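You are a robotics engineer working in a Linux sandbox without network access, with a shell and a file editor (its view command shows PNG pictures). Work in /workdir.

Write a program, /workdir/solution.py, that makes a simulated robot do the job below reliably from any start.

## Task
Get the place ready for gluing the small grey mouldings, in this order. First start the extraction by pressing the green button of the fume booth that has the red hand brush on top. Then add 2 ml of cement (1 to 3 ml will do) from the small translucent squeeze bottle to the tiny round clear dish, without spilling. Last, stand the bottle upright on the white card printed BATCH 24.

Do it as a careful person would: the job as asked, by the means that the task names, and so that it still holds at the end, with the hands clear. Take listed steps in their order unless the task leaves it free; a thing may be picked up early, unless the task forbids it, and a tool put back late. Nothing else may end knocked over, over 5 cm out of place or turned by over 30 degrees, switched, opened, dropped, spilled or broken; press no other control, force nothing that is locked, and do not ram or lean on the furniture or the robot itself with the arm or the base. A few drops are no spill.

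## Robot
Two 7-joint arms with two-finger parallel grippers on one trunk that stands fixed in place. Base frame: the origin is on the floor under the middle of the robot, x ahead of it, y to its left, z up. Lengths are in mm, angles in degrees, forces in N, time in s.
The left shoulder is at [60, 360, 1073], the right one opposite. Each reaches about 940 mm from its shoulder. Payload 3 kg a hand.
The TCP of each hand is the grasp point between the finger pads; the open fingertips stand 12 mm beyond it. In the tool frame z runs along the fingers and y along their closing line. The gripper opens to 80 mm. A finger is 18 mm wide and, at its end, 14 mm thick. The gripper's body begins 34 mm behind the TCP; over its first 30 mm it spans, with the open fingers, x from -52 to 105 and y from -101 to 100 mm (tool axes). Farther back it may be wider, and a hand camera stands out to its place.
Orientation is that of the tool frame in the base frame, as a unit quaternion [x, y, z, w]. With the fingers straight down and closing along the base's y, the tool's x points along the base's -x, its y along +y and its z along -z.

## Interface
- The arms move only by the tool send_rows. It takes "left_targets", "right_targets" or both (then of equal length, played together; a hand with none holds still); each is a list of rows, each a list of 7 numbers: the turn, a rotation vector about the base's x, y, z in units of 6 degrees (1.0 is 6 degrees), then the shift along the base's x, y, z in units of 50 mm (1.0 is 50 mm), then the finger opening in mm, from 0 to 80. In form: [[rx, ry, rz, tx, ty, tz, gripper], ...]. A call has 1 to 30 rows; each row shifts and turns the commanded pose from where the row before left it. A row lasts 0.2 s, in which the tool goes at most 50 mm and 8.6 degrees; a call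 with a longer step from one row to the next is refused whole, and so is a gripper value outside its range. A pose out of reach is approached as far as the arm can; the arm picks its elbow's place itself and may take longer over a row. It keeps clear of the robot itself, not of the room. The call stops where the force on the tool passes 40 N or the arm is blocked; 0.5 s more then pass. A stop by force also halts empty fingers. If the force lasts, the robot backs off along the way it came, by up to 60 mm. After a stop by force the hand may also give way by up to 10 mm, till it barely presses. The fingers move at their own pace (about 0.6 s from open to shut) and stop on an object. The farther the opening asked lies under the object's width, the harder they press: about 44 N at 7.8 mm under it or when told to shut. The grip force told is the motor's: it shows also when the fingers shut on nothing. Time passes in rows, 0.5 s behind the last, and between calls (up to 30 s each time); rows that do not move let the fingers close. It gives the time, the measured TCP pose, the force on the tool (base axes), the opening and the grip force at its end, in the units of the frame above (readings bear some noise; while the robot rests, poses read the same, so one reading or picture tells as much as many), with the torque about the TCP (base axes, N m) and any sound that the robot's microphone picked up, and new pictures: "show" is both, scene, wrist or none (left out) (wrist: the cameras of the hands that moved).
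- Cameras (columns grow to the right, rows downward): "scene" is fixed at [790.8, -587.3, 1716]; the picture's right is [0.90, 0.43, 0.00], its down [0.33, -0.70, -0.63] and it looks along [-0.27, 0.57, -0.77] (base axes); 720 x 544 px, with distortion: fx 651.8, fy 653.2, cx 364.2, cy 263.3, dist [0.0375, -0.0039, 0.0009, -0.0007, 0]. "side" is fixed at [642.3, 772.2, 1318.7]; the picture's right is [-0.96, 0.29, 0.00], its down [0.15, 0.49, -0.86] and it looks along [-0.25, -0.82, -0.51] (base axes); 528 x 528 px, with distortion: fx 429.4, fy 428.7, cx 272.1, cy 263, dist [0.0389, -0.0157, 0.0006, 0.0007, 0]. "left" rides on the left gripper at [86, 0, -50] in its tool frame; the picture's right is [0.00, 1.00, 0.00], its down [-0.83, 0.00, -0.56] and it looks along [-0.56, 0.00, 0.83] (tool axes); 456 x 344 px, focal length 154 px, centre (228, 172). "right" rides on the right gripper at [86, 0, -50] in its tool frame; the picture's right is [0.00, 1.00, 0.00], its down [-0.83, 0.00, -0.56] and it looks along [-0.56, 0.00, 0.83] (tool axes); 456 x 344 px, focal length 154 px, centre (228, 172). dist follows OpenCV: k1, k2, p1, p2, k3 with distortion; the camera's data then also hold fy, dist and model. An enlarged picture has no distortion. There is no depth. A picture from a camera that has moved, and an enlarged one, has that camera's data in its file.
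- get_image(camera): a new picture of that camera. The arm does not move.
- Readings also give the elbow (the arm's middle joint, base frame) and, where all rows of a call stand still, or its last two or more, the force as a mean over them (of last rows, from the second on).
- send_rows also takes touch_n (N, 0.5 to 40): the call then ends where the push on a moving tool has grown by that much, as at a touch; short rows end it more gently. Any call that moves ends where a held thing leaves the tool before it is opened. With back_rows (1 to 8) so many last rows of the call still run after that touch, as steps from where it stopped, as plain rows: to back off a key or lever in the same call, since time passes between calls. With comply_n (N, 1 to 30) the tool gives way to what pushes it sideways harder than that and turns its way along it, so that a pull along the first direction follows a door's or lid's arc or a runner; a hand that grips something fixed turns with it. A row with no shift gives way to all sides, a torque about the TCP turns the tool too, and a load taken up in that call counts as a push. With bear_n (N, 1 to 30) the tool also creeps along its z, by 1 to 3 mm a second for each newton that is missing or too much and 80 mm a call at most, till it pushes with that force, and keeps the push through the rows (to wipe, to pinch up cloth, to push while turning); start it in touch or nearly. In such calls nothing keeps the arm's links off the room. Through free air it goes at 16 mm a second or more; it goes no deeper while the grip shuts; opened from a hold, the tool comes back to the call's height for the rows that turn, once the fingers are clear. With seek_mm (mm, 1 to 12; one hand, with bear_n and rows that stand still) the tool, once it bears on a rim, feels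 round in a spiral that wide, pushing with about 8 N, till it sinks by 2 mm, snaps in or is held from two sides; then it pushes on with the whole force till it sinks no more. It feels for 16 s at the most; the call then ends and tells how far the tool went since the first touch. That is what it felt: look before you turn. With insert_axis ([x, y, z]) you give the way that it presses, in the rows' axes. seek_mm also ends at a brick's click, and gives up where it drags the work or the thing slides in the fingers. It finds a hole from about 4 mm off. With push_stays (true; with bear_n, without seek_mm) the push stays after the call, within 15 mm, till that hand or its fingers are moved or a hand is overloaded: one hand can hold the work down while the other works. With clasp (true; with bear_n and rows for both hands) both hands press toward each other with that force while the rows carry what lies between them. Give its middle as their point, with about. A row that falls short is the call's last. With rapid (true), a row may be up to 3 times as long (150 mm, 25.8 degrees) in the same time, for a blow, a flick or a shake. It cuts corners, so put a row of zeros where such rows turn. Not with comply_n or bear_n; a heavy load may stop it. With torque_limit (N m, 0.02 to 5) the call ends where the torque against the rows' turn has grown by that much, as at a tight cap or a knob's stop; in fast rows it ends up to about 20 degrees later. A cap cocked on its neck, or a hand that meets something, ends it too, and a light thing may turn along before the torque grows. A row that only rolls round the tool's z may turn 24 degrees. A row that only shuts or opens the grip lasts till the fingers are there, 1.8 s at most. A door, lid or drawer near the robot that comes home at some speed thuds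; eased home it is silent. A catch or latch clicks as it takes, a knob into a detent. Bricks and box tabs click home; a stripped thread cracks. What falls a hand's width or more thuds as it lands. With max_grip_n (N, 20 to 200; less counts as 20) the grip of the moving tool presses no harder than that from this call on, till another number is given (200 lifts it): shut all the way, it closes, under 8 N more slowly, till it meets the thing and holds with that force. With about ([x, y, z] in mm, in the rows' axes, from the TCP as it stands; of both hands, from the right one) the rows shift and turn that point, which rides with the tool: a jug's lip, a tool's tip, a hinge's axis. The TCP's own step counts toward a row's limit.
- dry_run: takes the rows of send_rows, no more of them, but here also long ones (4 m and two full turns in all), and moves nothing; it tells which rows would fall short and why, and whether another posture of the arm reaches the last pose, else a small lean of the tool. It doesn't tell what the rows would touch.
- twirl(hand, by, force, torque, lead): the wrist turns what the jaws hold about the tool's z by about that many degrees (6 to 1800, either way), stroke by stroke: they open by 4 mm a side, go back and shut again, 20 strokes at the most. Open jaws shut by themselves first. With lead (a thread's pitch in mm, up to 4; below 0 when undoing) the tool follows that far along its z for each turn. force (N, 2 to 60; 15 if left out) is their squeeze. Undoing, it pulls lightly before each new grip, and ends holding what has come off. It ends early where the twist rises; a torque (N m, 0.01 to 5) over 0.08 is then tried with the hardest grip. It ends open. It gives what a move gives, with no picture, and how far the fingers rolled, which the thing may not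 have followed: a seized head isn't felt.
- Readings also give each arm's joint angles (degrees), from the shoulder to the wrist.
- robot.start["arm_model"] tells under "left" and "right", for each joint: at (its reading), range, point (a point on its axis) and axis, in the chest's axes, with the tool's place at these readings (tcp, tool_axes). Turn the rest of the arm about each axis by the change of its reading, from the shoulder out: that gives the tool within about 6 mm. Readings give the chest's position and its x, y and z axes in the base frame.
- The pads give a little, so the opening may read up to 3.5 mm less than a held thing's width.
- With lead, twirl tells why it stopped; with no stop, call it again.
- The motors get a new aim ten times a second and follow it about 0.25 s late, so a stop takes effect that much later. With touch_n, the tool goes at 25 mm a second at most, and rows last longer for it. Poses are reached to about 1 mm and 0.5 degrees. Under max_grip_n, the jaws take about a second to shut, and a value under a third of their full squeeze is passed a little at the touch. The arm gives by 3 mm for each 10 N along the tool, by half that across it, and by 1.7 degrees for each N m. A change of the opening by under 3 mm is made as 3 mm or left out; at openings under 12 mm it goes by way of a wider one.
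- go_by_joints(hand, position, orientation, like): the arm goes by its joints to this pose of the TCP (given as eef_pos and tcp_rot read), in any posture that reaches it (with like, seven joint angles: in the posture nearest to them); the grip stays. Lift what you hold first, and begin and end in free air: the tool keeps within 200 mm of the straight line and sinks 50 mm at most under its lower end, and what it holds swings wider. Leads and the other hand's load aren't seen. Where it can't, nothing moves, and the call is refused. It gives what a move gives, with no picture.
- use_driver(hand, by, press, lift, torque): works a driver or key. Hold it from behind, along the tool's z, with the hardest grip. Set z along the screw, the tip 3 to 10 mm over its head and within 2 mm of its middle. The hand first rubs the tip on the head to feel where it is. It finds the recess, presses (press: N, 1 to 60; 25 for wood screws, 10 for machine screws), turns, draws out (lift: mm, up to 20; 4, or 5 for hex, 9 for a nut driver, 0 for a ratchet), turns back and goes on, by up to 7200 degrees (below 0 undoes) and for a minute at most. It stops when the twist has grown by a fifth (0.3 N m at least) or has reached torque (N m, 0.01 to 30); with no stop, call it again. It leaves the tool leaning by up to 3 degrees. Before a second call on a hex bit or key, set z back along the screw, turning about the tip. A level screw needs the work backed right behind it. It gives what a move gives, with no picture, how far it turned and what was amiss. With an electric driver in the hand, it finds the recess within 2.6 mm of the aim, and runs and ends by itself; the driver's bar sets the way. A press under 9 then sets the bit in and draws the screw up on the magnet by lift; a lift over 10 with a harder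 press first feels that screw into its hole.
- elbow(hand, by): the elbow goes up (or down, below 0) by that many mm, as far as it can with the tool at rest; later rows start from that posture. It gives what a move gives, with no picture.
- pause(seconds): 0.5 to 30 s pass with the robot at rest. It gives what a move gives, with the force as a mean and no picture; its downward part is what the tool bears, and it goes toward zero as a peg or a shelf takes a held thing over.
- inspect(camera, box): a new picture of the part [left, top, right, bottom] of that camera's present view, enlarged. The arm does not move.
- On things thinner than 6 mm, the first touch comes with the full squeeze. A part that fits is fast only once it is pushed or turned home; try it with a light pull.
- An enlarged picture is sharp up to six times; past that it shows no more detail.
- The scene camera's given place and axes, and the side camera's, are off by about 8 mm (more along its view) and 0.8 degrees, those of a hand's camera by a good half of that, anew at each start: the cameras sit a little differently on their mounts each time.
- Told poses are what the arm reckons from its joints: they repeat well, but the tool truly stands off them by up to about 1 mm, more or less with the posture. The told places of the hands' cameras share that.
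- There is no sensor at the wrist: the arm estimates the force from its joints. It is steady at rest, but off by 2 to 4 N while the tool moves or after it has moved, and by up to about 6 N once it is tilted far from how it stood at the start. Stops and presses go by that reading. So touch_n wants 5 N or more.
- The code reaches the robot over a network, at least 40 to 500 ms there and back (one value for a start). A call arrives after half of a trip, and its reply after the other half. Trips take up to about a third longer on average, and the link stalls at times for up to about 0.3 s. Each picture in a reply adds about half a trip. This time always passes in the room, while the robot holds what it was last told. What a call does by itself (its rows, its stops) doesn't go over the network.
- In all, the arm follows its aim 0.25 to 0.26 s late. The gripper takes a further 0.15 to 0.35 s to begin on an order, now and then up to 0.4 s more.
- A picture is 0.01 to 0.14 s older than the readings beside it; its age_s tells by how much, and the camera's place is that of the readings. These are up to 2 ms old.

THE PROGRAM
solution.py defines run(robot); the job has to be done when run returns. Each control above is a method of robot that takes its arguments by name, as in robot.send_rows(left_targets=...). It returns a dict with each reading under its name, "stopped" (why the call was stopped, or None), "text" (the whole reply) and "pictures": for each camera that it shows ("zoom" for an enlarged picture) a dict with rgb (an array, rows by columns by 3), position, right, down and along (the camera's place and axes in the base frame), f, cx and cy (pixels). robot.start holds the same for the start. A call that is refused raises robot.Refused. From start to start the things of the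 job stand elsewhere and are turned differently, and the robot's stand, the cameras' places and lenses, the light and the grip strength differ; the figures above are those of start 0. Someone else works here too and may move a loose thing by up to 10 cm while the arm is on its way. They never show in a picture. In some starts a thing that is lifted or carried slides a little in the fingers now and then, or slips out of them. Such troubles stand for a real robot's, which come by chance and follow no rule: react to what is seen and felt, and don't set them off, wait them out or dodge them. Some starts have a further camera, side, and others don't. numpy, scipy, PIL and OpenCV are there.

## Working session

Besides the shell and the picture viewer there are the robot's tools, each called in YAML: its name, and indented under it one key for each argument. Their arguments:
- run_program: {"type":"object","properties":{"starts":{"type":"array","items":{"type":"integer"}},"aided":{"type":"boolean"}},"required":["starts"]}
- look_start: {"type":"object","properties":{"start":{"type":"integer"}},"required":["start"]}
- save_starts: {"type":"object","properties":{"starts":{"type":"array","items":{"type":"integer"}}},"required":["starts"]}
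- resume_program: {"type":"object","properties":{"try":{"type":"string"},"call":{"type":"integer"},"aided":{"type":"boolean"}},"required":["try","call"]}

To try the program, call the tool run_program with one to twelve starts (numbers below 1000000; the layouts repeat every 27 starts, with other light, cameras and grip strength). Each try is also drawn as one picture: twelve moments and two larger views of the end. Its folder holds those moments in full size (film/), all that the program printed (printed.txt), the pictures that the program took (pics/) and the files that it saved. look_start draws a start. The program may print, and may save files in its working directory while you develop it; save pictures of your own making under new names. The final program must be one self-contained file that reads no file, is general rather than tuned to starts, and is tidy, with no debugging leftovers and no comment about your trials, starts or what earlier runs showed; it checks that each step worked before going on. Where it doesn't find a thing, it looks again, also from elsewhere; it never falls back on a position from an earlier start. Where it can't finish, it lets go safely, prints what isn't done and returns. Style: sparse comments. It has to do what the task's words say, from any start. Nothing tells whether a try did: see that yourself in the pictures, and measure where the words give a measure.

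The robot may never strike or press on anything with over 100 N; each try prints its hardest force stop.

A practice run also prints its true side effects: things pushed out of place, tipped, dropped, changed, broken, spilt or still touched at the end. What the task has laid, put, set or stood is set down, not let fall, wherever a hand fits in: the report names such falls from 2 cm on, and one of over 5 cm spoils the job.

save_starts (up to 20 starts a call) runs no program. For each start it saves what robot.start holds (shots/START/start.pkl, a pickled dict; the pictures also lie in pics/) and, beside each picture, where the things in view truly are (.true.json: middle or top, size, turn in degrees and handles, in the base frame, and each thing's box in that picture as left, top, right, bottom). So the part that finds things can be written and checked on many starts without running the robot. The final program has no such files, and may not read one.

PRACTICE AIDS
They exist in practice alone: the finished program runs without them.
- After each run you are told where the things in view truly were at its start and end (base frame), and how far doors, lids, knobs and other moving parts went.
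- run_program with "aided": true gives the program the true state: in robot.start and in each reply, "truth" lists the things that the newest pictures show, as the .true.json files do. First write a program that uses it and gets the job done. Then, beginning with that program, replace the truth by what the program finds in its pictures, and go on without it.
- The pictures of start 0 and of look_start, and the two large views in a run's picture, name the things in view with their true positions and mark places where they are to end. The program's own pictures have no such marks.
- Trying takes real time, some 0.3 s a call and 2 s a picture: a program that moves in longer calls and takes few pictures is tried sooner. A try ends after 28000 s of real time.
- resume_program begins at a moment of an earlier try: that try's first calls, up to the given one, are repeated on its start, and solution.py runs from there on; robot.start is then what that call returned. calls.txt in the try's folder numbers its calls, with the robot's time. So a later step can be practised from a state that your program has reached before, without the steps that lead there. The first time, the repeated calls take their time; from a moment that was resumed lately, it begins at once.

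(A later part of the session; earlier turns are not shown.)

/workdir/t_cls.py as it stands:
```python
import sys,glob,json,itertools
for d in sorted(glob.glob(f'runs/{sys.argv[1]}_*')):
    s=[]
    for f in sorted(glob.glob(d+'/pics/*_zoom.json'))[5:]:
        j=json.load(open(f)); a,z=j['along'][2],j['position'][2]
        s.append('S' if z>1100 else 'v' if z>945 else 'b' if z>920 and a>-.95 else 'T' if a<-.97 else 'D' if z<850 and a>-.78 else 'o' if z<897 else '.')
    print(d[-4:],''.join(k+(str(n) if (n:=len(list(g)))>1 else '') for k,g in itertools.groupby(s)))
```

```bash
cd /workdir && sed -n 900,1383p solution.py
```

```text
        return on_bench(self.button + ahead * flat(self.facing) + left * flat(self.facing + 90), height)

    def booth_cells(self):
        return [(self.obstacles.cells - self.button[:2]) @ flat(self.facing + a)[:2] for a in (0, 90)]

    def map_booth(self):
        ahead, left = self.booth_cells()
        plan = (ahead > BOOTH_FRONT) & (left > BOOTH_SPAN[0]) & (left < BOOTH_SPAN[1])
        mouth = (ahead < 150) & (left > BOOTH_MOUTH[0]) & (left < BOOTH_MOUTH[1])
        self.obstacles.put("booth", plan & ~mouth, BOOTH_TOP)
        self.obstacles.put("lintel", plan, BOOTH_TOP, BOOTH_LINTEL)
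        self.obstacles.put("sill", plan, 24)

    def find_booth(self):
        right, left = self.arms
        for arm, turn in ((right, 0), (right, -55), (right, -25), (left, 0), (left, 55), (right, 30), (right, -85)):
            self.rest(arm, turn, -35)
            view = arm.camera.look()
            for self.button in find_buttons(view):
                self.facing = room_heading([view], bearing(self.button))
                if self.sight_button(arm, 60) and self.brush_on_top(arm):
                    return self.map_booth()
        raise Failure("no booth with a green button and a red brush on top was found")

    def sight_button(self, arm, reach):
        view = arm.camera.look([self.button + (STOP_ABOVE + reach) * UP, self.button - reach * UP])
        for point in find_buttons(view):
            if gap(point, self.button) < 2 * reach:
                self.button = point - BUTTON_DEPTH * flat(self.facing)
                return True
        return False

    def brush_on_top(self, arm):
        step = 2.0
        top = level_grid(self.booth_point(340, np.mean(BOOTH_SPAN)), 300, step, BOOTH_TOP + 50)
        colours, _ = arm.camera.look(top[::50, ::50].reshape(-1, 3)).sample(top)
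        return tints(colours)["red"].sum() * step ** 2 > 1500

    def press_button(self):
        self.arm = arm = min(self.arms, key=lambda a: gap(a.shoulder, self.button))
        inward, fingertip = flat(self.facing), np.array([6.0, 0.0, 12.0])

        def stroke(heading, pitch):
            touch = self.button - attitude(heading, pitch) @ fingertip
            return [pose(touch + shift, heading, pitch) for shift in (30 * UP - 95 * inward, -22 * inward, 4 * inward)]

        def press(force):
            options = [(turn, pitch) for turn in (0, -10, 10, -20, 20) for pitch in (75, 69)]
            bonus = [-abs(turn) / 5 - (75 - pitch) / 3 for turn, pitch in options]
            plans = [stroke(self.facing + turn, pitch) for turn, pitch in options]
            _, way, _ = arm.choose(plans, bonus, skip=("booth", "lintel"))
            arm.go(way)
            if not self.sight_button(arm, 40):
                return self.find_booth()
            self.map_booth()
            back, near, home = stroke(*way[-1, 3:])
            arm.go([near], step=25)
            reply = arm.go([home + [*(12 * inward), 0, 0]], step=2, touch_n=force)
            self.clicked = "click" in str(reply.get("heard"))
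            arm.go([near, back], step=25)

        for force in (12, 16, 20, 20):
            arm.fingers(SHUT)
            with suppress(Stopped):
                press(force)
            if self.clicked:
                arm.opening = OPEN
                return self.rest(arm)
        raise Failure("the green button did not click")

    # Finding the things on the bench

    def survey(self, stations):
        """Views down on the bench from places before the booth, given as (ahead, left)."""
        arm, views = self.arm, []
        options = [(turn, pitch) for turn in (0, -20, 20, -50, 50) for pitch in (17, 5)]
        for station in stations:
            target = self.booth_point(*station)
            try:
                arm.reach([arm.camera.stance(target, 450, self.facing + 180 + turn, pitch) for turn, pitch in options],
                          bonus=[-abs(turn) / 5 - (17 - pitch) / 3 for turn, pitch in options])
            except NoWay:
                continue
            views.append(arm.camera.panorama())
        return views

    def map_bench(self, views):
        def level(height):
            return np.dstack([self.obstacles.cells, np.full(Obstacles.SHAPE, BENCH + height)])

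        ahead, left = self.booth_cells()
        known = (ahead > -80) & (left > BOOTH_MOUTH[0]) & (left < BOOTH_MOUTH[1])
        for name, tint, top in (("tray", "yellow", 23), ("bin", "blue", 85)):
            samples = [view.sample(level(top)) for view in views]
            self.obstacles.put(name, hulls(np.any([tints(c)[tint] & seen for c, seen in samples], 0), 60), top)
        known |= np.any([seen for _, seen in samples], 0)
        self.obstacles.put("unseen", ~ndimage.binary_dilation(known, iterations=8), 90)
        self.obstacles.put("clutter", np.any([clutter(view, level(6)) for view in views], 0), 12)

    def visits(self, name, views):
        """Take the camera over the likeliest places for the thing in the views, one after the other."""
        if not views:
            return
        arm, kind, middle, reach = self.arm, KINDS[name], self.booth_point(*BENCH_MIDDLE), 420
        grid = level_grid(middle, reach, kind.coarse)
        scores = np.array([kind.scorer(view, middle, reach, kind.coarse) for view in views])
        scores = (scores.max(0) + scores.sum(0) / np.maximum(sum(view.sample(grid)[1] for view in views), 1)) / 2
        scores[self.obstacles.distance(grid, ("tray", "bin", "sill", "bottle")) == 0] = 0
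        for _ in range(kind.guesses):
            guess = grid[np.unravel_index(np.argmax(scores), scores.shape)]
            scores[np.linalg.norm(grid - guess, axis=-1) < kind.radius + 10] = 0
            try:
                arm.reach([arm.camera.stance(guess, 200 + kind.top, heading, pitch)
                           for heading in HEADINGS[::2] for pitch in (30, 12)])
            except NoWay:
                continue
            yield guess

    def search(self, name, views=None):
        """Find the thing anywhere on the bench: from high up, then close over each likely place."""
        self.forget(name)
        for stations in STATIONS:
            views = views or self.survey(stations)
            if any(self.sight(name, guess) for guess in self.visits(name, views)):
                return
            if name == "bottle" and any(self.sight_fallen(guess) for guess in self.visits("fallen", views)):
                return
            views = None
        raise Failure(f"the {name} was not found")

    def sight_fallen(self, near):
        """Look for the bottle lying with its foot near a point, and note where its nozzle points."""
        kind = KINDS["fallen"]
        area = near, kind.radius + 25, kind.fine
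        scores, headings = fallen_fit(self.arm.camera.look(around(near, kind.radius + 15, high=kind.top)), *area)
        best = np.unravel_index(np.argmax(scores), scores.shape)
        if scores[best] > kind.least:
            self.note("bottle", level_grid(*area)[best])
            self.lying = headings[best]
        return scores[best] > kind.least

    def sight(self, name, near):
        """Look for the thing near a point, from where the hand is, and note its place."""
        kind = KINDS[name]
        on_card = name == "bottle" and gap(near, self.places["card"]) < CARD_SIZE[1] / 2 + 15
        base = CARD_TOP * on_card
        view = self.arm.camera.look(around(near, kind.radius + 18, base, base + kind.top))
        self.view = view.reframed(on_bench([0, 0], base), np.eye(3))
        score, place = best_place(kind.scorer, self.view, near, kind.radius + 45, kind.fine)
        # Less is asked of a thing that shows up just where it was before.
        found = score > kind.least * (0.65 if gap(place, self.places[name]) < 6 else 1.0)
        if name == "bottle" and not found and score > kind.least / 2:
            score, place = leaning_fit(self.view, place)
            found = score > LEANING_LEAST * (0.75 if gap(place, self.places[name]) < 8 else 1.0)
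            self.leaning |= found
        if found:
            self.note(name, place + base * UP)
        return found

    def note(self, name, place):
        self.places[name] = place
        self.obstacles.layers.pop("lost " + name, None)
        if name == "bottle":
            self.lying = None
        if name != "dish":
            self.obstacles.erase("clutter", self.obstacles.disc(place, BOTTLE_RADIUS + 9))
        if name != "card":
            self.obstacles.put(name, self.obstacles.disc(place, KINDS[name].radius + 2), KINDS[name].top + 1)

    def forget(self, name):
        """Rise clear of whatever stands on the bench, as the thing may be anywhere."""
        here = self.arm.pose
        self.obstacles.layers.pop(name, None)
        if here[2] < BENCH + 150:
            goals = [pose(on_bench(here, 150) - back * flat(self.facing), *here[3:]) for back in (0, 50, 100)]
            self.arm.reach(goals, bonus=[0, -5, -10], leads=straight)
        self.obstacles.put("lost " + name, np.ones(Obstacles.SHAPE, bool), KINDS[name].top + 3)

    def still_there(self, name, tolerance):
        """Whether the thing is seen where it was; if not, its new place is found, with the hand empty."""
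        expected, held = self.places[name], self.arm.hold
        if self.sight(name, expected):
            return gap(self.places[name], expected) <= tolerance
        if held:
            self.put_back()
        self.search(name)
        if held:
            self.pick_up()
        return False

    # Handling the bottle

    def with_bottle(self, action):
        """Take the bottle if need be and do the action; after a slide, a slip or a dead end, take it anew."""
        for _ in range(6):
            try:
                try:
                    if not self.arm.hold:
                        self.pick_up()
                    return action()
                except Slid:
                    self.stand_aside()
                except NoWay:
                    if not self.arm.hold:
                        raise
                    self.dead_ends.append(self.came)
                    self.stand_aside()
            except Stopped:
                self.arm.fingers(SHUT if self.arm.hold else OPEN, 6)
            except Slipped:
                self.let_go()
                self.search("bottle")
        raise Failure("the bottle kept slipping, or the arm found no way with it")

    def let_go(self):
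        self.arm.hold = None
        self.arm.fingers(OPEN, 5)

    def check_hold(self, limit=7.0):
        """Note how the bottle sits in the hand, and see that it has not slid since it was taken."""
        arm = self.arm
        hold = arm.hold.measured(arm) or arm.hold.measured(arm)
        if hold is None:
            raise Slid("the bottle is not seen in the fingers")
        arm.hold = hold
        if self.taken.shift_to(hold) > limit or abs(arm.read("opening") - self.pump.width) > 2:
            raise Slid("the bottle moved in the fingers")

    def carry(self, way):
        """Follow the way in short legs, so that a bottle which has slid is not dragged far."""
        arm = self.arm
        path = arm.path(way, 20, 6)
        feet = np.vstack([arm.pose, path])
        feet = feet[:, :3] + attitude(feet[:, 3], feet[:, 4]) @ arm.hold.foot
        travel = np.cumsum(np.linalg.norm(np.diff(feet, axis=0), axis=1))
        for leg in np.split(path, np.flatnonzero(np.diff(travel // 45)) + 1):
            arm.go(leg, step=25)
            self.check_hold()

    def pick_up(self):
        arm = self.arm
        for _ in range(5):
            tilt, headings = (0.0, HEADINGS) if self.lying is None else (90.0, [self.lying])
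            grips = [(heading, tilt, *grip) for heading in headings for grip in GRIPS]
            bonus = [-8.0 * (grip[2:] != GRIPS[0]) - sum(max(90 - abs(wrap(grip[0] - h)), 0) for h in self.dead_ends)
                     for grip in grips]
            plans = [grasp_route(self.places["bottle"], *grip) for grip in grips]
            index, way, _ = arm.choose(plans, bonus, skip=("bottle",))
            arm.go(way)
            if not tilt and not self.still_there("bottle", 8):
                continue
            place = self.places["bottle"]
            if not (tilt or self.leaning):
                self.home = place
                if not self.pumped:
                    self.fill = fill_level(self.view, place) or self.fill
            route = grasp_route(place, way[-1, 3], *grips[index][1:])
            arm.go(route[1:3], step=15)
            planned = Hold(arm.pose[4] + tilt, (resting(place, tilt) - arm.read("eef_pos")) @ arm.tool)
            seen = planned.measured(arm)
            if seen is None or not planned.allows(seen):
                arm.go(route[1::-1], step=15)
                if tilt:
                    self.search("bottle")
                continue
            arm.hold, self.taken, self.came = seen, seen, way[-1, 3]
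            self.obstacles.layers.pop("bottle")
            arm.fingers(SHUT, 8, max_grip_n=FIRM)
            self.pump = Pump(arm)
            arm.go(route[3:], step=10, turn=5)
            return self.check_hold()
        raise Failure("the bottle could not be picked up")

    def stand_aside(self):
        """Stand the bottle where it has come down, or on the nearest bare spot back toward its old place."""
        arm = self.arm
        if arm.read("opening") < 12:
            raise Slipped("the fingers are empty")
        foot, tilt = arm.hold.place(arm), arm.hold.pitch - arm.pose[4]
        if foot[2] < BENCH + 10 and abs(tilt) < 18:
            return self.lower(on_bench(foot), arm.pose[3], tilt)
        spots = np.linspace(on_bench(foot), self.home, 8)
        bare = self.obstacles.distance(spots, ("clutter", "dish", "tray", "bin", "sill")) > BOTTLE_RADIUS + 10
        spot = next((spot for spot in spots[bare] if gap(spot, self.places["card"]) > 100), self.home)
        plans = [set_route(arm.hold, spot, *option)[1:] for option in STANCES]
        index, way, _ = arm.choose(plans, STANCE_BONUS, carry_leads, skip=("clutter",))
        arm.go(way, step=25, turn=6)
        self.lower(spot, way[-1, 3], STANCES[index][1])

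    def lower(self, point, heading, tilt):
        """Set the bottle down by touch, draw back, and see where it stands."""
        arm = self.arm
        for force in (7, 10, 14):
            arm.go([set_route(arm.hold, point, heading, tilt)[2] - [0, 0, 7, 0, 0]], step=2, touch_n=force)
            arm.hold = arm.hold.measured(arm) or arm.hold
            if arm.pose[2] < set_route(arm.hold, point, heading, tilt)[2][2]:
                break
        self.let_go()
        self.note("bottle", point)
        self.leaning = False
        first, *backs = (arm.pose + [*(up * UP - back * flat(heading)), 0, 0]
                         for back, up in ((36, 22), (100, 40), (70, 70), (40, 110)))
        arm.go([first], step=15)
        with suppress(NoWay):
            arm.reach(backs, bonus=[0, -10, -20], leads=straight)
        if not self.sight("bottle", point):
            self.search("bottle")

    # The cement

    def add_cement(self):
        self.arm = min(self.arms, key=lambda a: gap(a.shoulder, self.booth_point(*BENCH_MIDDLE)))
        views = self.survey(STATIONS[0])
        if not views:
            raise Failure("the bench could not be looked over")
        self.facing = room_heading(views, self.facing)
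        self.map_booth()
        self.map_bench(views)
        # The bottle may be moved meanwhile, so it is looked at again before the hand comes down.
        for name in ("bottle", "card", "dish", "bottle"):
            self.search(name, views)
        self.home = self.places["bottle"]
        for _ in range(9):
            before = self.given
            self.with_bottle(self.pour)
            if not self.gauged and (self.given < LEAST_DOSE or self.given - before > 2 * PORTION):
                self.with_bottle(self.put_back)
                self.count_by_fill()
            if self.given >= LEAST_DOSE:
                return
            self.tilt += 1.5 * (self.given < self.pumped / 2)
        raise Failure(f"only about {self.given:.1f} ml were added")

    def put_back(self):
        """Stand the bottle where it last stood upright, if possible from the same side."""
        arm, home = self.arm, self.home
        bonus = np.add(STANCE_BONUS, [-abs(wrap(heading - self.came)) / 8 for heading, _ in STANCES])
        index, way, _ = arm.choose([set_route(arm.hold, home, *option)[1:] for option in STANCES], bonus, carry_leads)
        self.carry(way)
        self.lower(home, way[-1, 3], STANCES[index][1])

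    def count_by_fill(self):
        """Where the dish didn't show what it got, weigh the count against what the standing bottle has lost."""
        self.link.call("pause", seconds=4)
        seen = self.fill and self.sight("bottle", self.places["bottle"]) and not self.leaning
        fill = seen and fill_level(self.view, self.places["bottle"])
        if fill:
            lost = (self.fill - fill) * BOTTLE_ML_PER_MM + WETTED_ML
            if lost > self.given + 0.65:
                self.leaky.append(self.heading)
            counted = self.given - self.corrected
            self.given, self.gauged = blend(counted, lost), True
            self.corrected = self.given - counted

    def plan_pour(self):
        """The way to the dish, the poses over it and the nozzle's lift; in a tight spot, from a finer choice."""
        arm, tilts = self.arm, (90, READY_TILT, self.tilt + 0.5)
        for step, swings, lifts in ((15, (0, -35, 35), (0, 4, 8)), (5, (0, -35, 35, -70, 70), (2, 5, 8, 12, 16))):
            options = [(heading + swing, heading, lift)
                       for heading in range(0, 360, step) for swing in swings for lift in lifts]
            plans = [pour_route(arm.hold, self.places["dish"], *option, tilts) for option in options]
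            bonus = [-abs(come - heading) / 12 - 2.6 * lift - sum(30 * (abs(wrap(heading - h)) < 8) for h in self.leaky)
                     for come, heading, lift in options]
            try:
                index, way, rest = arm.choose(plans, bonus, carry_leads, opening=self.pump.width)
                return way, rest, options[index][2]
            except NoWay:
                self.check_hold(limit=2.5)
        raise NoWay("the bottle cannot be brought over the dish")

    def pour(self):
        arm = self.arm
        for _ in range(8):
            if self.given >= LEAST_DOSE:
                return
            hold = arm.hold
            way, rest, lift = self.plan_pour()
            come, self.heading = way[-1, 3], rest[-1, 3]
            self.carry(way)
            arm.go(rest[:2], step=15, turn=5)
            self.check_hold()
            if hold.shift_to(arm.hold) > 4 or not self.still_there("dish", 6):
                continue
            route = pour_route(arm.hold, self.places["dish"], come, self.heading, lift)
            arm.go(route[2:], step=10, turn=4)
            finished = self.dose(self.heading, lift)
            arm.go(route[-2::-1], step=10, turn=5)
            if finished:
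                return
            self.check_hold()
        raise Failure(f"only about {self.given:.1f} ml were added")

    def dose(self, heading, lift):
        """Dip till there is enough or the count needs a check; False if the dish or the held bottle has moved."""
        arm, planned, before, pumped = self.arm, self.arm.hold, self.given, self.pumped
        view = self.view_dish()
        if view is None:
            return False
        dish = rim_centre(view, self.places["dish"])
        first, shown, unseen = self.gauged and dish_level(view, dish), before, 0
        goal = DOSE if first else before + PORTION
        for _ in range(10):
            eased = self.pump.ease()
            seen = arm.hold.measured(arm)
            if view is None or seen is None or planned.shift_to(seen) > 3:
                arm.fingers(SHUT, 6)
                return False
            arm.hold = seen
            gain = ML_PER_NEWTON * max(self.dip(heading, lift) - eased, 0)
            self.given, self.pumped, unseen = self.given + gain, self.pumped + gain, unseen + 1
            view = self.view_dish()
            level = first and view and dish_level(view, dish)
            if level:
                self.given = before + blend(self.pumped - pumped, (level - first) * DISH_ML_PER_MM)
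                gain, shown, unseen = (self.given - shown) / unseen, self.given, 0
            self.gauged = not unseen and shown - before > self.pumped - pumped - 1.0
            # A first thin film hides the level, and so does a dish that is brim full.
            doubt = not self.gauged and (level or shown - before > 1.05)
            if doubt or self.given + min(gain, 1.2) / 2 >= goal:
                break
        return True

    def dip(self, heading, lift):
        """Squeeze in one brief dip, since cement may run by itself while the nozzle points down."""
        arm, ready = self.arm, self.tilt - (WET_TILT - READY_TILT)
        down = [*np.linspace(DRY_TILT, ready, 6)[1:], ready, ready]
        wet = [self.tilt - 0.3 * (row % 2) for row in range(5)]
        path = [over_dish(arm.hold, self.places["dish"], heading, lift, tilt)
                for tilt in (*down, *wet, *np.linspace(ready, DRY_TILT, 5))]
        arm.follow(np.array(path), shut_from=len(down) + 2)
        return float(arm.read("grip_force"))

    def view_dish(self):
        """A view of the dish once the cement has settled; None if the dish is no longer under the nozzle."""
        dish, kind = self.places["dish"], KINDS["dish"]
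        self.link.call("pause", seconds=2.5)
        view = self.arm.camera.look(around(dish, DISH_RADIUS + 7, high=DISH_TOP))
        score, place = best_place(kind.scorer, view, dish, 2 * DISH_RADIUS, kind.fine)
        return view if score > kind.least / 3 and gap(place, dish) < 5 else None

    # The card

    def stand_bottle(self):
        for _ in range(3):
            self.with_bottle(self.set_on_card)
            if self.lying is None and not self.leaning and gap(self.places["bottle"], self.places["card"]) < 15:
                with suppress(NoWay):
                    self.rest(self.arm)
                return
        raise Failure("the bottle did not stay on the middle of the card")

    def set_on_card(self):
        arm = self.arm
        for _ in range(5):
            plans = [set_route(arm.hold, self.places["card"] + CARD_TOP * UP, *option) for option in STANCES]
            index, way, _ = arm.choose(plans, STANCE_BONUS, carry_leads)
            hold = arm.hold
            self.carry(way)
            if hold.shift_to(arm.hold) < 4 and self.still_there("card", 8):
                stance = self.places["card"] + CARD_TOP * UP, way[-1, 3], STANCES[index][1]
                self.carry(set_route(arm.hold, *stance)[1:2])
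                return self.lower(*stance)
        raise Failure("the card did not stay in its place")

    def give_up(self):
        """Stand the bottle down if it is held, let go, and take the hand away."""
        for action in [self.stand_aside] * bool(self.arm.hold) + [self.let_go, partial(self.rest, self.arm)]:
            try:
                action()
            except Failure as failure:
                print(f"While clearing the hand: {failure}.")


def run(robot):
    job = Job(robot)
    steps = [("starting the extraction", job.start_extraction), ("adding the cement", job.add_cement),
             ("standing the bottle on the card", job.stand_bottle)]
    for index, (_, step) in enumerate(steps):
        try:
            step()
        except Failure as failure:
            print(f"Not done: {', '.join(name for name, _ in steps[index:])}; {failure}.")
            return job.give_up()
    print(f"Done: the extraction is on, about {job.given:.1f} ml were added, and the bottle stands on the card.")
```

run_program:
  starts: [1039,1040,1041,1042,1043,1044,1045,1046,1047,1048,1049,1050]

```text
start 1039: the program ran to its end; ended at 184 s after 107 calls; force stops 0; side effects: none; picture: runs/080_start1039/film.png
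truly, at the start (base frame, mm): green start button of the left fume booth middle [844.0, -263.0, 898.0], slid to -0.0 (shut 0.0, open 4.0); squeeze bottle of plastic cement middle [596.0, 289.0, 791.0], turned -151.0 degrees; clear cement dish middle [507.0, 90.0, 753.0], turned -92.0 degrees; batch card middle [387.0, 335.0, 751.0], turned 67.0 degrees; red stop button of the left fume booth middle [844.0, -269.0, 985.0], slid to -0.0 (shut 0.0, open 4.0); cone peg middle [586.0, 154.0, 752.0], turned 150.0 degrees; cone peg middle [606.0, 170.0, 752.0], turned -70.0 degrees; small moulding middle [661.0, 301.0, 752.0], turned -90.0 degrees; plain-headed moulding middle [650.0, 227.0, 754.0], turned -65.0 degrees; big blue parts bin middle [639.0, -357.0, 790.0], turned -95.0 degrees; cone peg middle [602.0, 151.0, 752.0], turned 160.0 degrees; cone peg middle [620.0, 171.0, 752.0], turned 10.0 degrees; small moulding middle [674.0, 283.0, 752.0], turned -40.0 degrees; cone peg middle [594.0, 137.0, 752.0], turned -30.0 degrees; cone peg middle [632.0, 158.0, 752.0], turned -120.0 degrees; cone peg middle [615.0, 145.0, 752.0], turned -10.0 degrees
truly, at the end (base frame, mm): green start button of the left fume booth middle [844.0, -263.0, 898.0], slid to -0.0 (shut 0.0, open 4.0); squeeze bottle of plastic cement middle [388.0, 335.0, 794.0], turned -16.0 degrees; clear cement dish middle [507.0, 90.0, 753.0], turned -92.0 degrees; batch card middle [387.0, 335.0, 751.0], turned 67.0 degrees
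truly, parts that move: green start button of the left fume booth slides from 0 (shut) to 4 (open) mm: -0 at the start, -0 to 4 on the way, -0 at the end; red stop button of the left fume booth slides from 0 (shut) to 4 (open) mm: -0 at the start, -0 to -0 on the way, -0 at the end; fan speed knob of the left fume booth turns from 0 (shut) to 120 (open) degrees: 0 at the start, 0 to 0 on the way, 0 at the end
Done: the extraction is on, about 1.7 ml were added, and the bottle stands on the card.

start 1040: the program ran to its end; ended at 499 s after 285 calls; force stops 0; side effects: none; picture: runs/080_start1040/film.png
truly, at the start (base frame, mm): green start button of the left fume booth middle [844.0, -163.0, 898.0], slid to -0.0 (shut 0.0, open 4.0); squeeze bottle of plastic cement middle [585.0, 164.0, 791.0], turned 124.0 degrees; clear cement dish middle [649.0, 461.0, 753.0], turned 143.0 degrees; batch card middle [388.0, 247.0, 751.0], turned 77.0 degrees; cone peg middle [586.0, 254.0, 752.0], turned 150.0 degrees; cone peg middle [594.0, 237.0, 752.0], turned -30.0 degrees; cone peg middle [606.0, 270.0, 752.0], turned -70.0 degrees; cone peg middle [602.0, 251.0, 752.0], turned 160.0 degrees; cone peg middle [586.0, 223.0, 752.0], turned 70.0 degrees; cone peg middle [607.0, 231.0, 752.0], turned 25.0 degrees; cone peg middle [620.0, 271.0, 752.0], turned 10.0 degrees; cone peg middle [615.0, 245.0, 752.0], turned -10.0 degrees; cone peg middle [609.0, 213.0, 752.0], turned -140.0 degrees; cone peg middle [632.0, 258.0, 752.0], turned -120.0 degrees; cone peg middle [630.0, 242.0, 752.0], turned 110.0 degrees; plain-headed moulding middle [650.0, 327.0, 754.0], turned -65.0 degrees
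truly, at the end (base frame, mm): green start button of the left fume booth middle [844.0, -163.0, 898.0], slid to -0.0 (shut 0.0, open 4.0); squeeze bottle of plastic cement middle [388.0, 248.0, 794.0], turned -28.0 degrees; clear cement dish middle [649.0, 461.0, 753.0], turned 143.0 degrees; batch card middle [388.0, 247.0, 751.0], turned 77.0 degrees
truly, parts that move: green start button of the left fume booth slides from 0 (shut) to 4 (open) mm: -0 at the start, -0 to 3.7 on the way, -0 at the end; red stop button of the left fume booth slides from 0 (shut) to 4 (open) mm: -0 at the start, -0 to -0 on the way, -0 at the end; fan speed knob of the left fume booth turns from 0 (shut) to 120 (open) degrees: 0 at the start, 0 to 0 on the way, 0 at the end
Done: the extraction is on, about 1.5 ml were added, and the bottle stands on the card.

start 1041: the program ran to its end; ended at 408 s after 263 calls; force stops 0; side effects: none; picture: runs/080_start1041/film.png
truly, at the start (base frame, mm): green start button of the left fume booth middle [844.0, -263.0, 898.0], slid to -0.0 (shut 0.0, open 4.0); squeeze bottle of plastic cement middle [520.0, 344.0, 791.0], turned 100.0 degrees; clear cement dish middle [732.0, 264.0, 753.0], turned 100.0 degrees; batch card middle [391.0, 217.0, 751.0], turned -21.0 degrees; small moulding middle [661.0, 301.0, 752.0], turned -90.0 degrees; plain-headed moulding middle [650.0, 227.0, 754.0], turned -65.0 degrees; small moulding middle [674.0, 283.0, 752.0], turned -40.0 degrees; cone peg middle [606.0, 170.0, 752.0], turned -70.0 degrees; cone peg middle [586.0, 154.0, 752.0], turned 150.0 degrees; cone peg middle [620.0, 172.0, 752.0], turned 10.0 degrees; cone peg middle [602.0, 151.0, 752.0],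 turned 160.0 degrees; cone peg middle [632.0, 158.0, 752.0], turned -120.0 degrees; cone peg middle [594.0, 138.0, 752.0], turned -30.0 degrees; cone peg middle [615.0, 145.0, 752.0], turned -10.0 degrees; cone peg middle [630.0, 142.0, 752.0], turned 110.0 degrees; cone peg middle [586.0, 123.0, 752.0], turned 70.0 degrees
truly, at the end (base frame, mm): green start button of the left fume booth middle [844.0, -263.0, 898.0], slid to -0.0 (shut 0.0, open 4.0); squeeze bottle of plastic cement middle [392.0, 218.0, 794.0], turned 156.0 degrees; clear cement dish middle [732.0, 264.0, 753.0], turned 100.0 degrees; batch card middle [391.0, 217.0, 751.0], turned -21.0 degrees
truly, parts that move: green start button of the left fume booth slides from 0 (shut) to 4 (open) mm: -0 at the start, -0 to 3.5 on the way, -0 at the end; red stop button of the left fume booth slides from 0 (shut) to 4 (open) mm: -0 at the start, -0 to -0 on the way, -0 at the end; fan speed knob of the left fume booth turns from 0 (shut) to 120 (open) degrees: 0 at the start, 0 to 0 on the way, 0 at the end; thumb key of the lighter slides from 0 (shut) to 5 (open) mm: -0 at the start, -0 to -0 on the way, -0 at the end
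Done: the extraction is on, about 1.8 ml were added, and the bottle stands on the card.

start 1042: the program ran to its end; ended at 187 s after 104 calls; force stops 0; side effects: none; picture: runs/080_start1042/film.png
truly, at the start (base frame, mm): green start button of the left fume booth middle [844.0, -213.0, 898.0], slid to -0.0 (shut 0.0, open 4.0); squeeze bottle of plastic cement middle [603.0, 337.0, 791.0], turned 172.0 degrees; clear cement dish middle [761.0, 370.0, 753.0], turned 127.0 degrees; batch card middle [447.0, 321.0, 751.0], turned -57.0 degrees; plain-headed moulding middle [650.0, 277.0, 754.0], turned -65.0 degrees; cone peg middle [606.0, 220.0, 752.0], turned -70.0 degrees; cone peg middle [586.0, 204.0, 752.0], turned 150.0 degrees; cone peg middle [620.0, 221.0, 752.0], turned 10.0 degrees; sheet of paper with paint spots middle [908.0, 405.0, 1060.0], its own corners [[854.0, 456.0, 1060.0], [862.0, 346.0, 1060.0], [962.0, 353.0, 1060.0], [954.0, 463.0, 1060.0]], 100% lying open; cone peg middle [602.0, 201.0, 752.0], turned 160.0 degrees; cone peg middle [632.0, 208.0, 752.0], turned -120.0 degrees; cone peg middle [594.0, 187.0, 752.0], turned -30.0 degrees; cone peg middle [615.0, 195.0, 752.0], turned -10.0 degrees; cone peg middle [630.0, 192.0, 752.0], turned 110.0 degrees; cone peg middle [586.0, 173.0, 752.0], turned 70.0 degrees; cone peg middle [607.0, 181.0, 752.0], turned 25.0 degrees
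truly, at the end (base frame, mm): green start button of the left fume booth middle [844.0, -213.0, 898.0], slid to -0.0 (shut 0.0, open 4.0); squeeze bottle of plastic cement middle [447.0, 320.0, 794.0], turned -143.0 degrees; clear cement dish middle [761.0, 370.0, 753.0], turned 127.0 degrees; batch card middle [447.0, 321.0, 751.0], turned -57.0 degrees
truly, parts that move: green start button of the left fume booth slides from 0 (shut) to 4 (open) mm: -0 at the start, -0 to 3.7 on the way, -0 at the end; red stop button of the left fume booth slides from 0 (shut) to 4 (open) mm: -0 at the start, -0 to -0 on the way, -0 at the end; fan speed knob of the left fume booth turns from 0 (shut) to 120 (open) degrees: 0 at the start, 0 to 0 on the way, 0 at the end; thumb key of the lighter slides from 0 (shut) to 5 (open) mm: -0 at the start, -0 to -0 on the way, -0 at the end
Done: the extraction is on, about 1.9 ml were added, and the bottle stands on the card.

start 1043: the program ran to its end; ended at 177 s after 105 calls; force stops 0; side effects: none; picture: runs/080_start1043/film.png
truly, at the start (base frame, mm): green start button of the left fume booth middle [844.0, -213.0, 898.0], slid to -0.0 (shut 0.0, open 4.0); squeeze bottle of plastic cement middle [521.0, 411.0, 791.0], turned 35.0 degrees; clear cement dish middle [543.0, 294.0, 753.0], turned -48.0 degrees; batch card middle [513.0, 189.0, 751.0], turned 80.0 degrees; cone peg middle [586.0, 204.0, 752.0], turned 150.0 degrees; cone peg middle [594.0, 187.0, 752.0], turned -30.0 degrees; cone peg middle [586.0, 173.0, 752.0], turned 70.0 degrees; cone peg middle [606.0, 220.0, 752.0], turned -70.0 degrees; cone peg middle [602.0, 201.0, 752.0], turned 160.0 degrees; cone peg middle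 [607.0, 181.0, 752.0], turned 25.0 degrees; cone peg middle [615.0, 195.0, 752.0], turned -10.0 degrees; cone peg middle [620.0, 221.0, 752.0], turned 10.0 degrees; cone peg middle [609.0, 163.0, 752.0], turned -140.0 degrees; cone peg middle [632.0, 208.0, 752.0], turned -120.0 degrees; cone peg middle [630.0, 192.0, 752.0], turned 110.0 degrees; plain-headed moulding middle [650.0, 277.0, 754.0], turned -65.0 degrees
truly, at the end (base frame, mm): green start button of the left fume booth middle [844.0, -213.0, 898.0], slid to -0.0 (shut 0.0, open 4.0); squeeze bottle of plastic cement middle [512.0, 188.0, 794.0], turned 65.0 degrees; clear cement dish middle [543.0, 294.0, 753.0], turned -48.0 degrees; batch card middle [513.0, 189.0, 751.0], turned 80.0 degrees
truly, parts that move: green start button of the left fume booth slides from 0 (shut) to 4 (open) mm: -0 at the start, -0 to 3.5 on the way, -0 at the end; red stop button of the left fume booth slides from 0 (shut) to 4 (open) mm: -0 at the start, -0 to -0 on the way, -0 at the end; fan speed knob of the left fume booth turns from 0 (shut) to 120 (open) degrees: 0 at the start, 0 to 0 on the way, 0 at the end
Done: the extraction is on, about 1.6 ml were added, and the bottle stands on the card.

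start 1044: the program ran to its end; ended at 215 s after 118 calls; force stops 0; side effects: none; picture: runs/080_start1044/film.png
truly, at the start (base frame, mm): green start button of the left fume booth middle [844.0, -263.0, 898.0], slid to -0.0 (shut 0.0, open 4.0); squeeze bottle of plastic cement middle [555.0, 85.0, 791.0], turned 77.0 degrees; clear cement dish middle [589.0, 212.0, 753.0], turned 72.0 degrees; batch card middle [321.0, 189.0, 751.0], turned 64.0 degrees; big blue parts bin middle [639.0, -357.0, 790.0], turned -95.0 degrees; red stop button of the left fume booth middle [844.0, -269.0, 985.0], slid to -0.0 (shut 0.0, open 4.0); cone peg middle [606.0, 170.0, 752.0], turned -70.0 degrees; cone peg middle [586.0, 154.0, 752.0], turned 150.0 degrees; plain-headed moulding middle [650.0, 227.0, 754.0], turned -65.0 degrees; cone peg middle [620.0, 172.0, 752.0], turned 10.0 degrees; cone peg middle [602.0, 151.0, 752.0], turned 160.0 degrees; cone peg middle [632.0, 158.0, 752.0], turned -120.0 degrees; small moulding middle [661.0, 301.0, 752.0], turned -90.0 degrees; cone peg middle [594.0, 138.0, 752.0], turned -30.0 degrees; cone peg middle [615.0, 145.0, 752.0], turned -10.0 degrees; small moulding middle [674.0, 283.0, 752.0], turned -40.0 degrees
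truly, at the end (base frame, mm): green start button of the left fume booth middle [844.0, -263.0, 898.0], slid to -0.0 (shut 0.0, open 4.0); squeeze bottle of plastic cement middle [314.0, 185.0, 794.0], turned -106.0 degrees; clear cement dish middle [589.0, 212.0, 753.0], turned 72.0 degrees; batch card middle [321.0, 189.0, 751.0], turned 64.0 degrees
truly, parts that move: green start button of the left fume booth slides from 0 (shut) to 4 (open) mm: -0 at the start, -0 to 3.5 on the way, -0 at the end; red stop button of the left fume booth slides from 0 (shut) to 4 (open) mm: -0 at the start, -0 to -0 on the way, -0 at the end; fan speed knob of the left fume booth turns from 0 (shut) to 120 (open) degrees: 0 at the start, 0 to 0 on the way, 0 at the end
Done: the extraction is on, about 1.8 ml were added, and the bottle stands on the card.

start 1045: the program ran to its end; ended at 204 s after 115 calls; force stops 0; side effects: none; picture: runs/080_start1045/film.png
truly, at the start (base frame, mm): green start button of the left fume booth middle [894.0, -213.0, 898.0], slid to -0.0 (shut 0.0, open 4.0); squeeze bottle of plastic cement middle [615.0, 403.0, 791.0], turned 35.0 degrees; clear cement dish middle [784.0, 274.0, 753.0], turned -176.0 degrees; batch card middle [458.0, 172.0, 751.0], turned -73.0 degrees; cone peg middle [636.0, 204.0, 752.0], turned 150.0 degrees; cone peg middle [656.0, 220.0, 752.0], turned -70.0 degrees; cone peg middle [652.0, 201.0, 752.0], turned 160.0 degrees; plain-headed moulding middle [700.0, 277.0, 754.0], turned -65.0 degrees; cone peg middle [670.0, 222.0, 752.0], turned 10.0 degrees; cone peg middle [644.0, 188.0, 752.0], turned -30.0 degrees; cone peg middle [636.0, 173.0, 752.0], turned 70.0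 degrees; cone peg middle [665.0, 195.0, 752.0], turned -10.0 degrees; cone peg middle [682.0, 208.0, 752.0], turned -120.0 degrees; beige tray of sorted mouldings middle [717.0, -641.0, 759.0], turned -96.0 degrees; cone peg middle [657.0, 181.0, 752.0], turned 25.0 degrees; cone peg middle [680.0, 192.0, 752.0], turned 110.0 degrees
truly, at the end (base frame, mm): green start button of the left fume booth middle [894.0, -213.0, 898.0], slid to -0.0 (shut 0.0, open 4.0); squeeze bottle of plastic cement middle [457.0, 173.0, 794.0], turned 135.0 degrees; clear cement dish middle [784.0, 274.0, 753.0], turned -176.0 degrees; batch card middle [458.0, 172.0, 751.0], turned -73.0 degrees
truly, parts that move: green start button of the left fume booth slides from 0 (shut) to 4 (open) mm: -0 at the start, -0 to 3.8 on the way, -0 at the end; red stop button of the left fume booth slides from 0 (shut) to 4 (open) mm: -0 at the start, -0 to -0 on the way, -0 at the end; fan speed knob of the left fume booth turns from 0 (shut) to 120 (open) degrees: 0 at the start, 0 to 0 on the way, 0 at the end; thumb key of the lighter slides from 0 (shut) to 5 (open) mm: -0 at the start, -0 to -0 on the way, -0 at the end
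Done: the extraction is on, about 1.6 ml were added, and the bottle stands on the card.

start 1046: the program ran to its end; ended at 213 s after 119 calls; force stops 0; side effects: none; picture: runs/080_start1046/film.png
truly, at the start (base frame, mm): green start button of the left fume booth middle [844.0, -213.0, 898.0], slid to -0.0 (shut 0.0, open 4.0); squeeze bottle of plastic cement middle [527.0, 436.0, 791.0], turned 30.0 degrees; clear cement dish middle [713.0, 93.0, 753.0], turned -2.0 degrees; batch card middle [300.0, 258.0, 751.0], turned 168.0 degrees; red stop button of the left fume booth middle [844.0, -219.0, 985.0], slid to -0.0 (shut 0.0, open 4.0); cone peg middle [586.0, 204.0, 752.0], turned 150.0 degrees; fan speed knob of the left fume booth middle [841.0, -219.0, 820.0], turned to 0.0 degrees (shut 0.0, open 120.0); cone peg middle [606.0, 220.0, 752.0], turned -70.0 degrees; cone peg middle [594.0, 187.0, 752.0], turned -30.0 degrees; cone peg middle [602.0, 201.0, 752.0], turned 160.0 degrees; cone peg middle [586.0, 173.0, 752.0], turned 70.0 degrees; cone peg middle [620.0, 221.0, 752.0], turned 10.0 degrees; cone peg middle [607.0, 181.0, 752.0], turned 25.0 degrees; cone peg middle [615.0, 195.0, 752.0], turned -10.0 degrees; cone peg middle [609.0, 163.0, 752.0], turned -140.0 degrees; big blue parts bin middle [639.0, -307.0, 790.0], turned -95.0 degrees
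truly, at the end (base frame, mm): green start button of the left fume booth middle [844.0, -213.0, 898.0], slid to -0.0 (shut 0.0, open 4.0); squeeze bottle of plastic cement middle [301.0, 259.0, 794.0], turned 105.0 degrees; clear cement dish middle [713.0, 93.0, 753.0], turned -2.0 degrees; batch card middle [300.0, 258.0, 751.0], turned 168.0 degrees
truly, parts that move: green start button of the left fume booth slides from 0 (shut) to 4 (open) mm: -0 at the start, -0 to 3.5 on the way, -0 at the end; red stop button of the left fume booth slides from 0 (shut) to 4 (open) mm: -0 at the start, -0 to -0 on the way, -0 at the end; fan speed knob of the left fume booth turns from 0 (shut) to 120 (open) degrees: 0 at the start, 0 to 0 on the way, 0 at the end; thumb key of the lighter slides from 0 (shut) to 5 (open) mm: -0 at the start, -0 to -0 on the way, -0 at the end
Done: the extraction is on, about 1.8 ml were added, and the bottle stands on the card.

start 1047: the program ran to its end; ended at 161 s after 94 calls; force stops 0; side effects: none; picture: runs/080_start1047/film.png
truly, at the start (base frame, mm): green start button of the left fume booth middle [844.0, -213.0, 898.0], slid to -0.0 (shut 0.0, open 4.0); squeeze bottle of plastic cement middle [570.0, 308.0, 791.0], turned -175.0 degrees; clear cement dish middle [533.0, 406.0, 753.0], turned 175.0 degrees; batch card middle [308.0, 385.0, 751.0], turned -85.0 degrees; red stop button of the left fume booth middle [844.0, -219.0, 985.0], slid to -0.0 (shut 0.0, open 4.0); cone peg middle [586.0, 204.0, 752.0], turned 150.0 degrees; cone peg middle [606.0, 220.0, 752.0], turned -70.0 degrees; cone peg middle [602.0, 201.0, 752.0], turned 160.0 degrees; plain-headed moulding middle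 [650.0, 277.0, 754.0], turned -65.0 degrees; cone peg middle [620.0, 221.0, 752.0], turned 10.0 degrees; cone peg middle [594.0, 187.0, 752.0], turned -30.0 degrees; cone peg middle [586.0, 173.0, 752.0], turned 70.0 degrees; cone peg middle [632.0, 208.0, 752.0], turned -120.0 degrees; cone peg middle [615.0, 195.0, 752.0], turned -10.0 degrees; cone peg middle [607.0, 181.0, 752.0], turned 25.0 degrees; cone peg middle [630.0, 192.0, 752.0], turned 110.0 degrees
truly, at the end (base frame, mm): green start button of the left fume booth middle [844.0, -213.0, 898.0], slid to -0.0 (shut 0.0, open 4.0); squeeze bottle of plastic cement middle [310.0, 385.0, 794.0], turned -114.0 degrees; clear cement dish middle [533.0, 406.0, 753.0], turned 175.0 degrees; batch card middle [308.0, 385.0, 751.0], turned -85.0 degrees
truly, parts that move: green start button of the left fume booth slides from 0 (shut) to 4 (open) mm: -0 at the start, -0 to 3.7 on the way, -0 at the end; red stop button of the left fume booth slides from 0 (shut) to 4 (open) mm: -0 at the start, -0 to -0 on the way, -0 at the end; fan speed knob of the left fume booth turns from 0 (shut) to 120 (open) degrees: 0 at the start, 0 to 0 on the way, 0 at the end
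Done: the extraction is on, about 1.6 ml were added, and the bottle stands on the card.

start 1048: the program ran to its end; ended at 207 s after 122 calls; force stops 0; side effects: none; picture: runs/080_start1048/film.png
truly, at the start (base frame, mm): green start button of the left fume booth middle [844.0, -213.0, 898.0], slid to -0.0 (shut 0.0, open 4.0); squeeze bottle of plastic cement middle [597.0, 381.0, 791.0], turned -47.0 degrees; clear cement dish middle [704.0, 92.0, 753.0], turned -161.0 degrees; batch card middle [325.0, 336.0, 751.0], turned 35.0 degrees; sheet of paper with paint spots middle [908.0, 405.0, 1060.0], its own corners [[854.0, 456.0, 1060.0], [862.0, 346.0, 1060.0], [962.0, 353.0, 1060.0], [954.0, 463.0, 1060.0]], 100% lying open; plain-headed moulding middle [650.0, 277.0, 754.0], turned -65.0 degrees; small moulding middle [674.0, 333.0, 752.0], turned -40.0 degrees; cone peg middle [620.0, 221.0, 752.0], turned 10.0 degrees; cone peg middle [606.0, 220.0, 752.0], turned -70.0 degrees; cone peg middle [632.0, 208.0, 752.0], turned -120.0 degrees; cone peg middle [586.0, 204.0, 752.0], turned 150.0 degrees; cone peg middle [602.0, 201.0, 752.0], turned 160.0 degrees; cone peg middle [615.0, 195.0, 752.0], turned -10.0 degrees; cone peg middle [594.0, 187.0, 752.0], turned -30.0 degrees; cone peg middle [607.0, 181.0, 752.0], turned 25.0 degrees; cone peg middle [586.0, 173.0, 752.0], turned 70.0 degrees
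truly, at the end (base frame, mm): green start button of the left fume booth middle [844.0, -213.0, 898.0], slid to -0.0 (shut 0.0, open 4.0); squeeze bottle of plastic cement middle [325.0, 337.0, 794.0], turned -1.0 degrees; clear cement dish middle [704.0, 92.0, 753.0], turned -161.0 degrees; batch card middle [325.0, 336.0, 751.0], turned 35.0 degrees
truly, parts that move: green start button of the left fume booth slides from 0 (shut) to 4 (open) mm: -0 at the start, -0 to 3.5 on the way, -0 at the end; red stop button of the left fume booth slides from 0 (shut) to 4 (open) mm: -0 at the start, -0 to -0 on the way, -0 at the end; fan speed knob of the left fume booth turns from 0 (shut) to 120 (open) degrees: 0 at the start, 0 to 0 on the way, 0 at the end
Done: the extraction is on, about 1.8 ml were added, and the bottle stands on the card.

start 1049: the program ran to its end; ended at 298 s after 196 calls; force stops 0; side effects: none; picture: runs/080_start1049/film.png
truly, at the start (base frame, mm): green start button of the left fume booth middle [894.0, -213.0, 898.0], slid to -0.0 (shut 0.0, open 4.0); squeeze bottle of plastic cement middle [550.0, 242.0, 791.0], turned 56.0 degrees; clear cement dish middle [753.0, 345.0, 753.0], turned 5.0 degrees; batch card middle [492.0, 436.0, 751.0], turned -118.0 degrees; cone peg middle [636.0, 204.0, 752.0], turned 150.0 degrees; cone peg middle [644.0, 188.0, 752.0], turned -30.0 degrees; cone peg middle [657.0, 181.0, 752.0], turned 25.0 degrees; cone peg middle [665.0, 195.0, 752.0], turned -10.0 degrees; cone peg middle [670.0, 222.0, 752.0], turned 10.0 degrees; cone peg middle [659.0, 163.0, 752.0], turned -140.0 degrees; cone peg middle [680.0, 192.0, 752.0], turned 110.0 degrees; plain-headed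 moulding middle [700.0, 277.0, 754.0], turned -65.0 degrees; beige tray of sorted mouldings middle [717.0, -641.0, 759.0], turned -96.0 degrees
truly, at the end (base frame, mm): green start button of the left fume booth middle [894.0, -213.0, 898.0], slid to -0.0 (shut 0.0, open 4.0); squeeze bottle of plastic cement middle [491.0, 435.0, 794.0], turned -19.0 degrees; clear cement dish middle [753.0, 345.0, 753.0], turned 4.0 degrees; batch card middle [492.0, 436.0, 751.0], turned -118.0 degrees
truly, parts that move: green start button of the left fume booth slides from 0 (shut) to 4 (open) mm: -0 at the start, -0 to 3.7 on the way, -0 at the end; red stop button of the left fume booth slides from 0 (shut) to 4 (open) mm: -0 at the start, -0 to -0 on the way, -0 at the end; fan speed knob of the left fume booth turns from 0 (shut) to 120 (open) degrees: 0 at the start, 0 to 0 on the way, 0 at the end
Done: the extraction is on, about 1.5 ml were added, and the bottle stands on the card.

start 1050: the program ran to its end; ended at 187 s after 115 calls; force stops 0; side effects: none; picture: runs/080_start1050/film.png
truly, at the start (base frame, mm): green start button of the left fume booth middle [894.0, -163.0, 898.0], slid to -0.0 (shut 0.0, open 4.0); squeeze bottle of plastic cement middle [665.0, 434.0, 791.0], turned -159.0 degrees; clear cement dish middle [771.0, 317.0, 753.0], turned 55.0 degrees; batch card middle [445.0, 314.0, 751.0], turned 82.0 degrees; cone peg middle [636.0, 254.0, 752.0], turned 150.0 degrees; cone peg middle [636.0, 223.0, 752.0], turned 70.0 degrees; cone peg middle [644.0, 237.0, 752.0], turned -30.0 degrees; cone peg middle [652.0, 251.0, 752.0], turned 160.0 degrees; cone peg middle [656.0, 270.0, 752.0], turned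 -70.0 degrees; cone peg middle [657.0, 231.0, 752.0], turned 25.0 degrees; cone peg middle [659.0, 213.0, 752.0], turned -140.0 degrees; beige tray of sorted mouldings middle [717.0, -591.0, 759.0], turned -96.0 degrees; cone peg middle [665.0, 245.0, 752.0], turned -10.0 degrees; cone peg middle [670.0, 271.0, 752.0], turned 10.0 degrees; cone peg middle [682.0, 258.0, 752.0], turned -120.0 degrees; cone peg middle [680.0, 242.0, 752.0], turned 110.0 degrees
truly, at the end (base frame, mm): green start button of the left fume booth middle [894.0, -163.0, 898.0], slid to -0.0 (shut 0.0, open 4.0); squeeze bottle of plastic cement middle [445.0, 316.0, 794.0], turned -128.0 degrees; clear cement dish middle [771.0, 317.0, 753.0], turned 55.0 degrees; batch card middle [445.0, 314.0, 751.0], turned 82.0 degrees
truly, parts that move: green start button of the left fume booth slides from 0 (shut) to 4 (open) mm: -0 at the start, -0 to 3.8 on the way, -0 at the end; red stop button of the left fume booth slides from 0 (shut) to 4 (open) mm: -0 at the start, -0 to -0 on the way, -0 at the end; fan speed knob of the left fume booth turns from 0 (shut) to 120 (open) degrees: 0 at the start, 0 to 0 on the way, 0 at the end; thumb key of the lighter slides from 0 (shut) to 5 (open) mm: -0 at the start, -0 to -0 on the way, -0 at the end
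Done: the extraction is on, about 2.0 ml were added, and the bottle stands on the card.
```

```bash
cd /workdir && python t_dv.py 080; python t_cls.py 080; cat t_dv.py; cat t_seq.py
```

```text
1039 S8v4bo.5T2D11.8ob
1040 S8v4bo.6T2D3.6ob3o.6T2D3.5ob3o.6T2D3.5ob3o.6bS8vbo.7D3.T2bo.8ob
1041 S8v4bo.4vbo.2vbo.5T2D3.4ob3o.5T2D3.4ob3o.5T2D3.4ob3o.5T2D3.10ob
1042 S8v4bo.5T2D9.10ob
1043 S8vTv2bo.6T2D11.6ob
1044 S8v4bo.6T2D11.13ov
1045 S8v4bo.7T2D11.9ob
1046 S8v4bo.9T2D11.10ob
1047 S8v4bo.2T2D9.8ob
1048 S8v4bo.9T2D11.11ob
1049 S8v4bo.6T2D3.7ob3o.4bo.4T2D3.3ob3o.4T2D3.9ob
1050 S8v4bo.6T2D11.10ob
import sys,glob,json,cv2,numpy as np
tiles=[]
for d in sorted(glob.glob(f'runs/{sys.argv[1]}_*')):
    ids=[]
    for f in sorted(glob.glob(d+'/pics/*_zoom.json')):
        j=json.load(open(f))
        if -0.76<j['along'][2]<-0.56 and j['position'][2]<850: ids.append(f)
    row=[]
    for i in (ids[0],ids[-1]):
        im=cv2.imread(i[:-4]+'png'); im=cv2.resize(im,(228,172),interpolation=cv2.INTER_AREA)
        im=np.clip(im*(150/np.median(im)),0,255).astype(np.uint8)
        cv2.putText(im,d[-4:]+(' before' if i==ids[0] else ' after'),(2,12),0,.45,(0,0,255)); row.append(im)
    tiles.append(np.hstack(row))
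while len(tiles)%3: tiles.append(tiles[0]*0)
cv2.imwrite('view/dose.png',np.vstack([np.hstack(tiles[i:i+3]) for i in range(0,len(tiles),3)]))
import sys,glob,json,cv2,numpy as np
d=glob.glob(f'runs/*_start{sys.argv[1]}')[-1]; a,b=int(sys.argv[2]),int(sys.argv[3]); cols=int(sys.argv[4]) if len(sys.argv)>4 else 12
w=1368//cols; h=w*3//4; T=[]
for f in sorted(glob.glob(d+'/pics/*_zoom.png'))[a:b]:
    im=cv2.resize(cv2.imread(f),(w,h),interpolation=cv2.INTER_AREA); cv2.putText(im,f[-12:-9],(1,10),0,.35,(0,0,255)); T.append(im)
while len(T)%cols: T.append(T[0]*0)
cv2.imwrite('view/seq.png',np.vstack([np.hstack(T[i:i+cols]) for i in range(0,len(T),cols)])); print(len(glob.glob(d+'/pics/*_zoom.png')))
```

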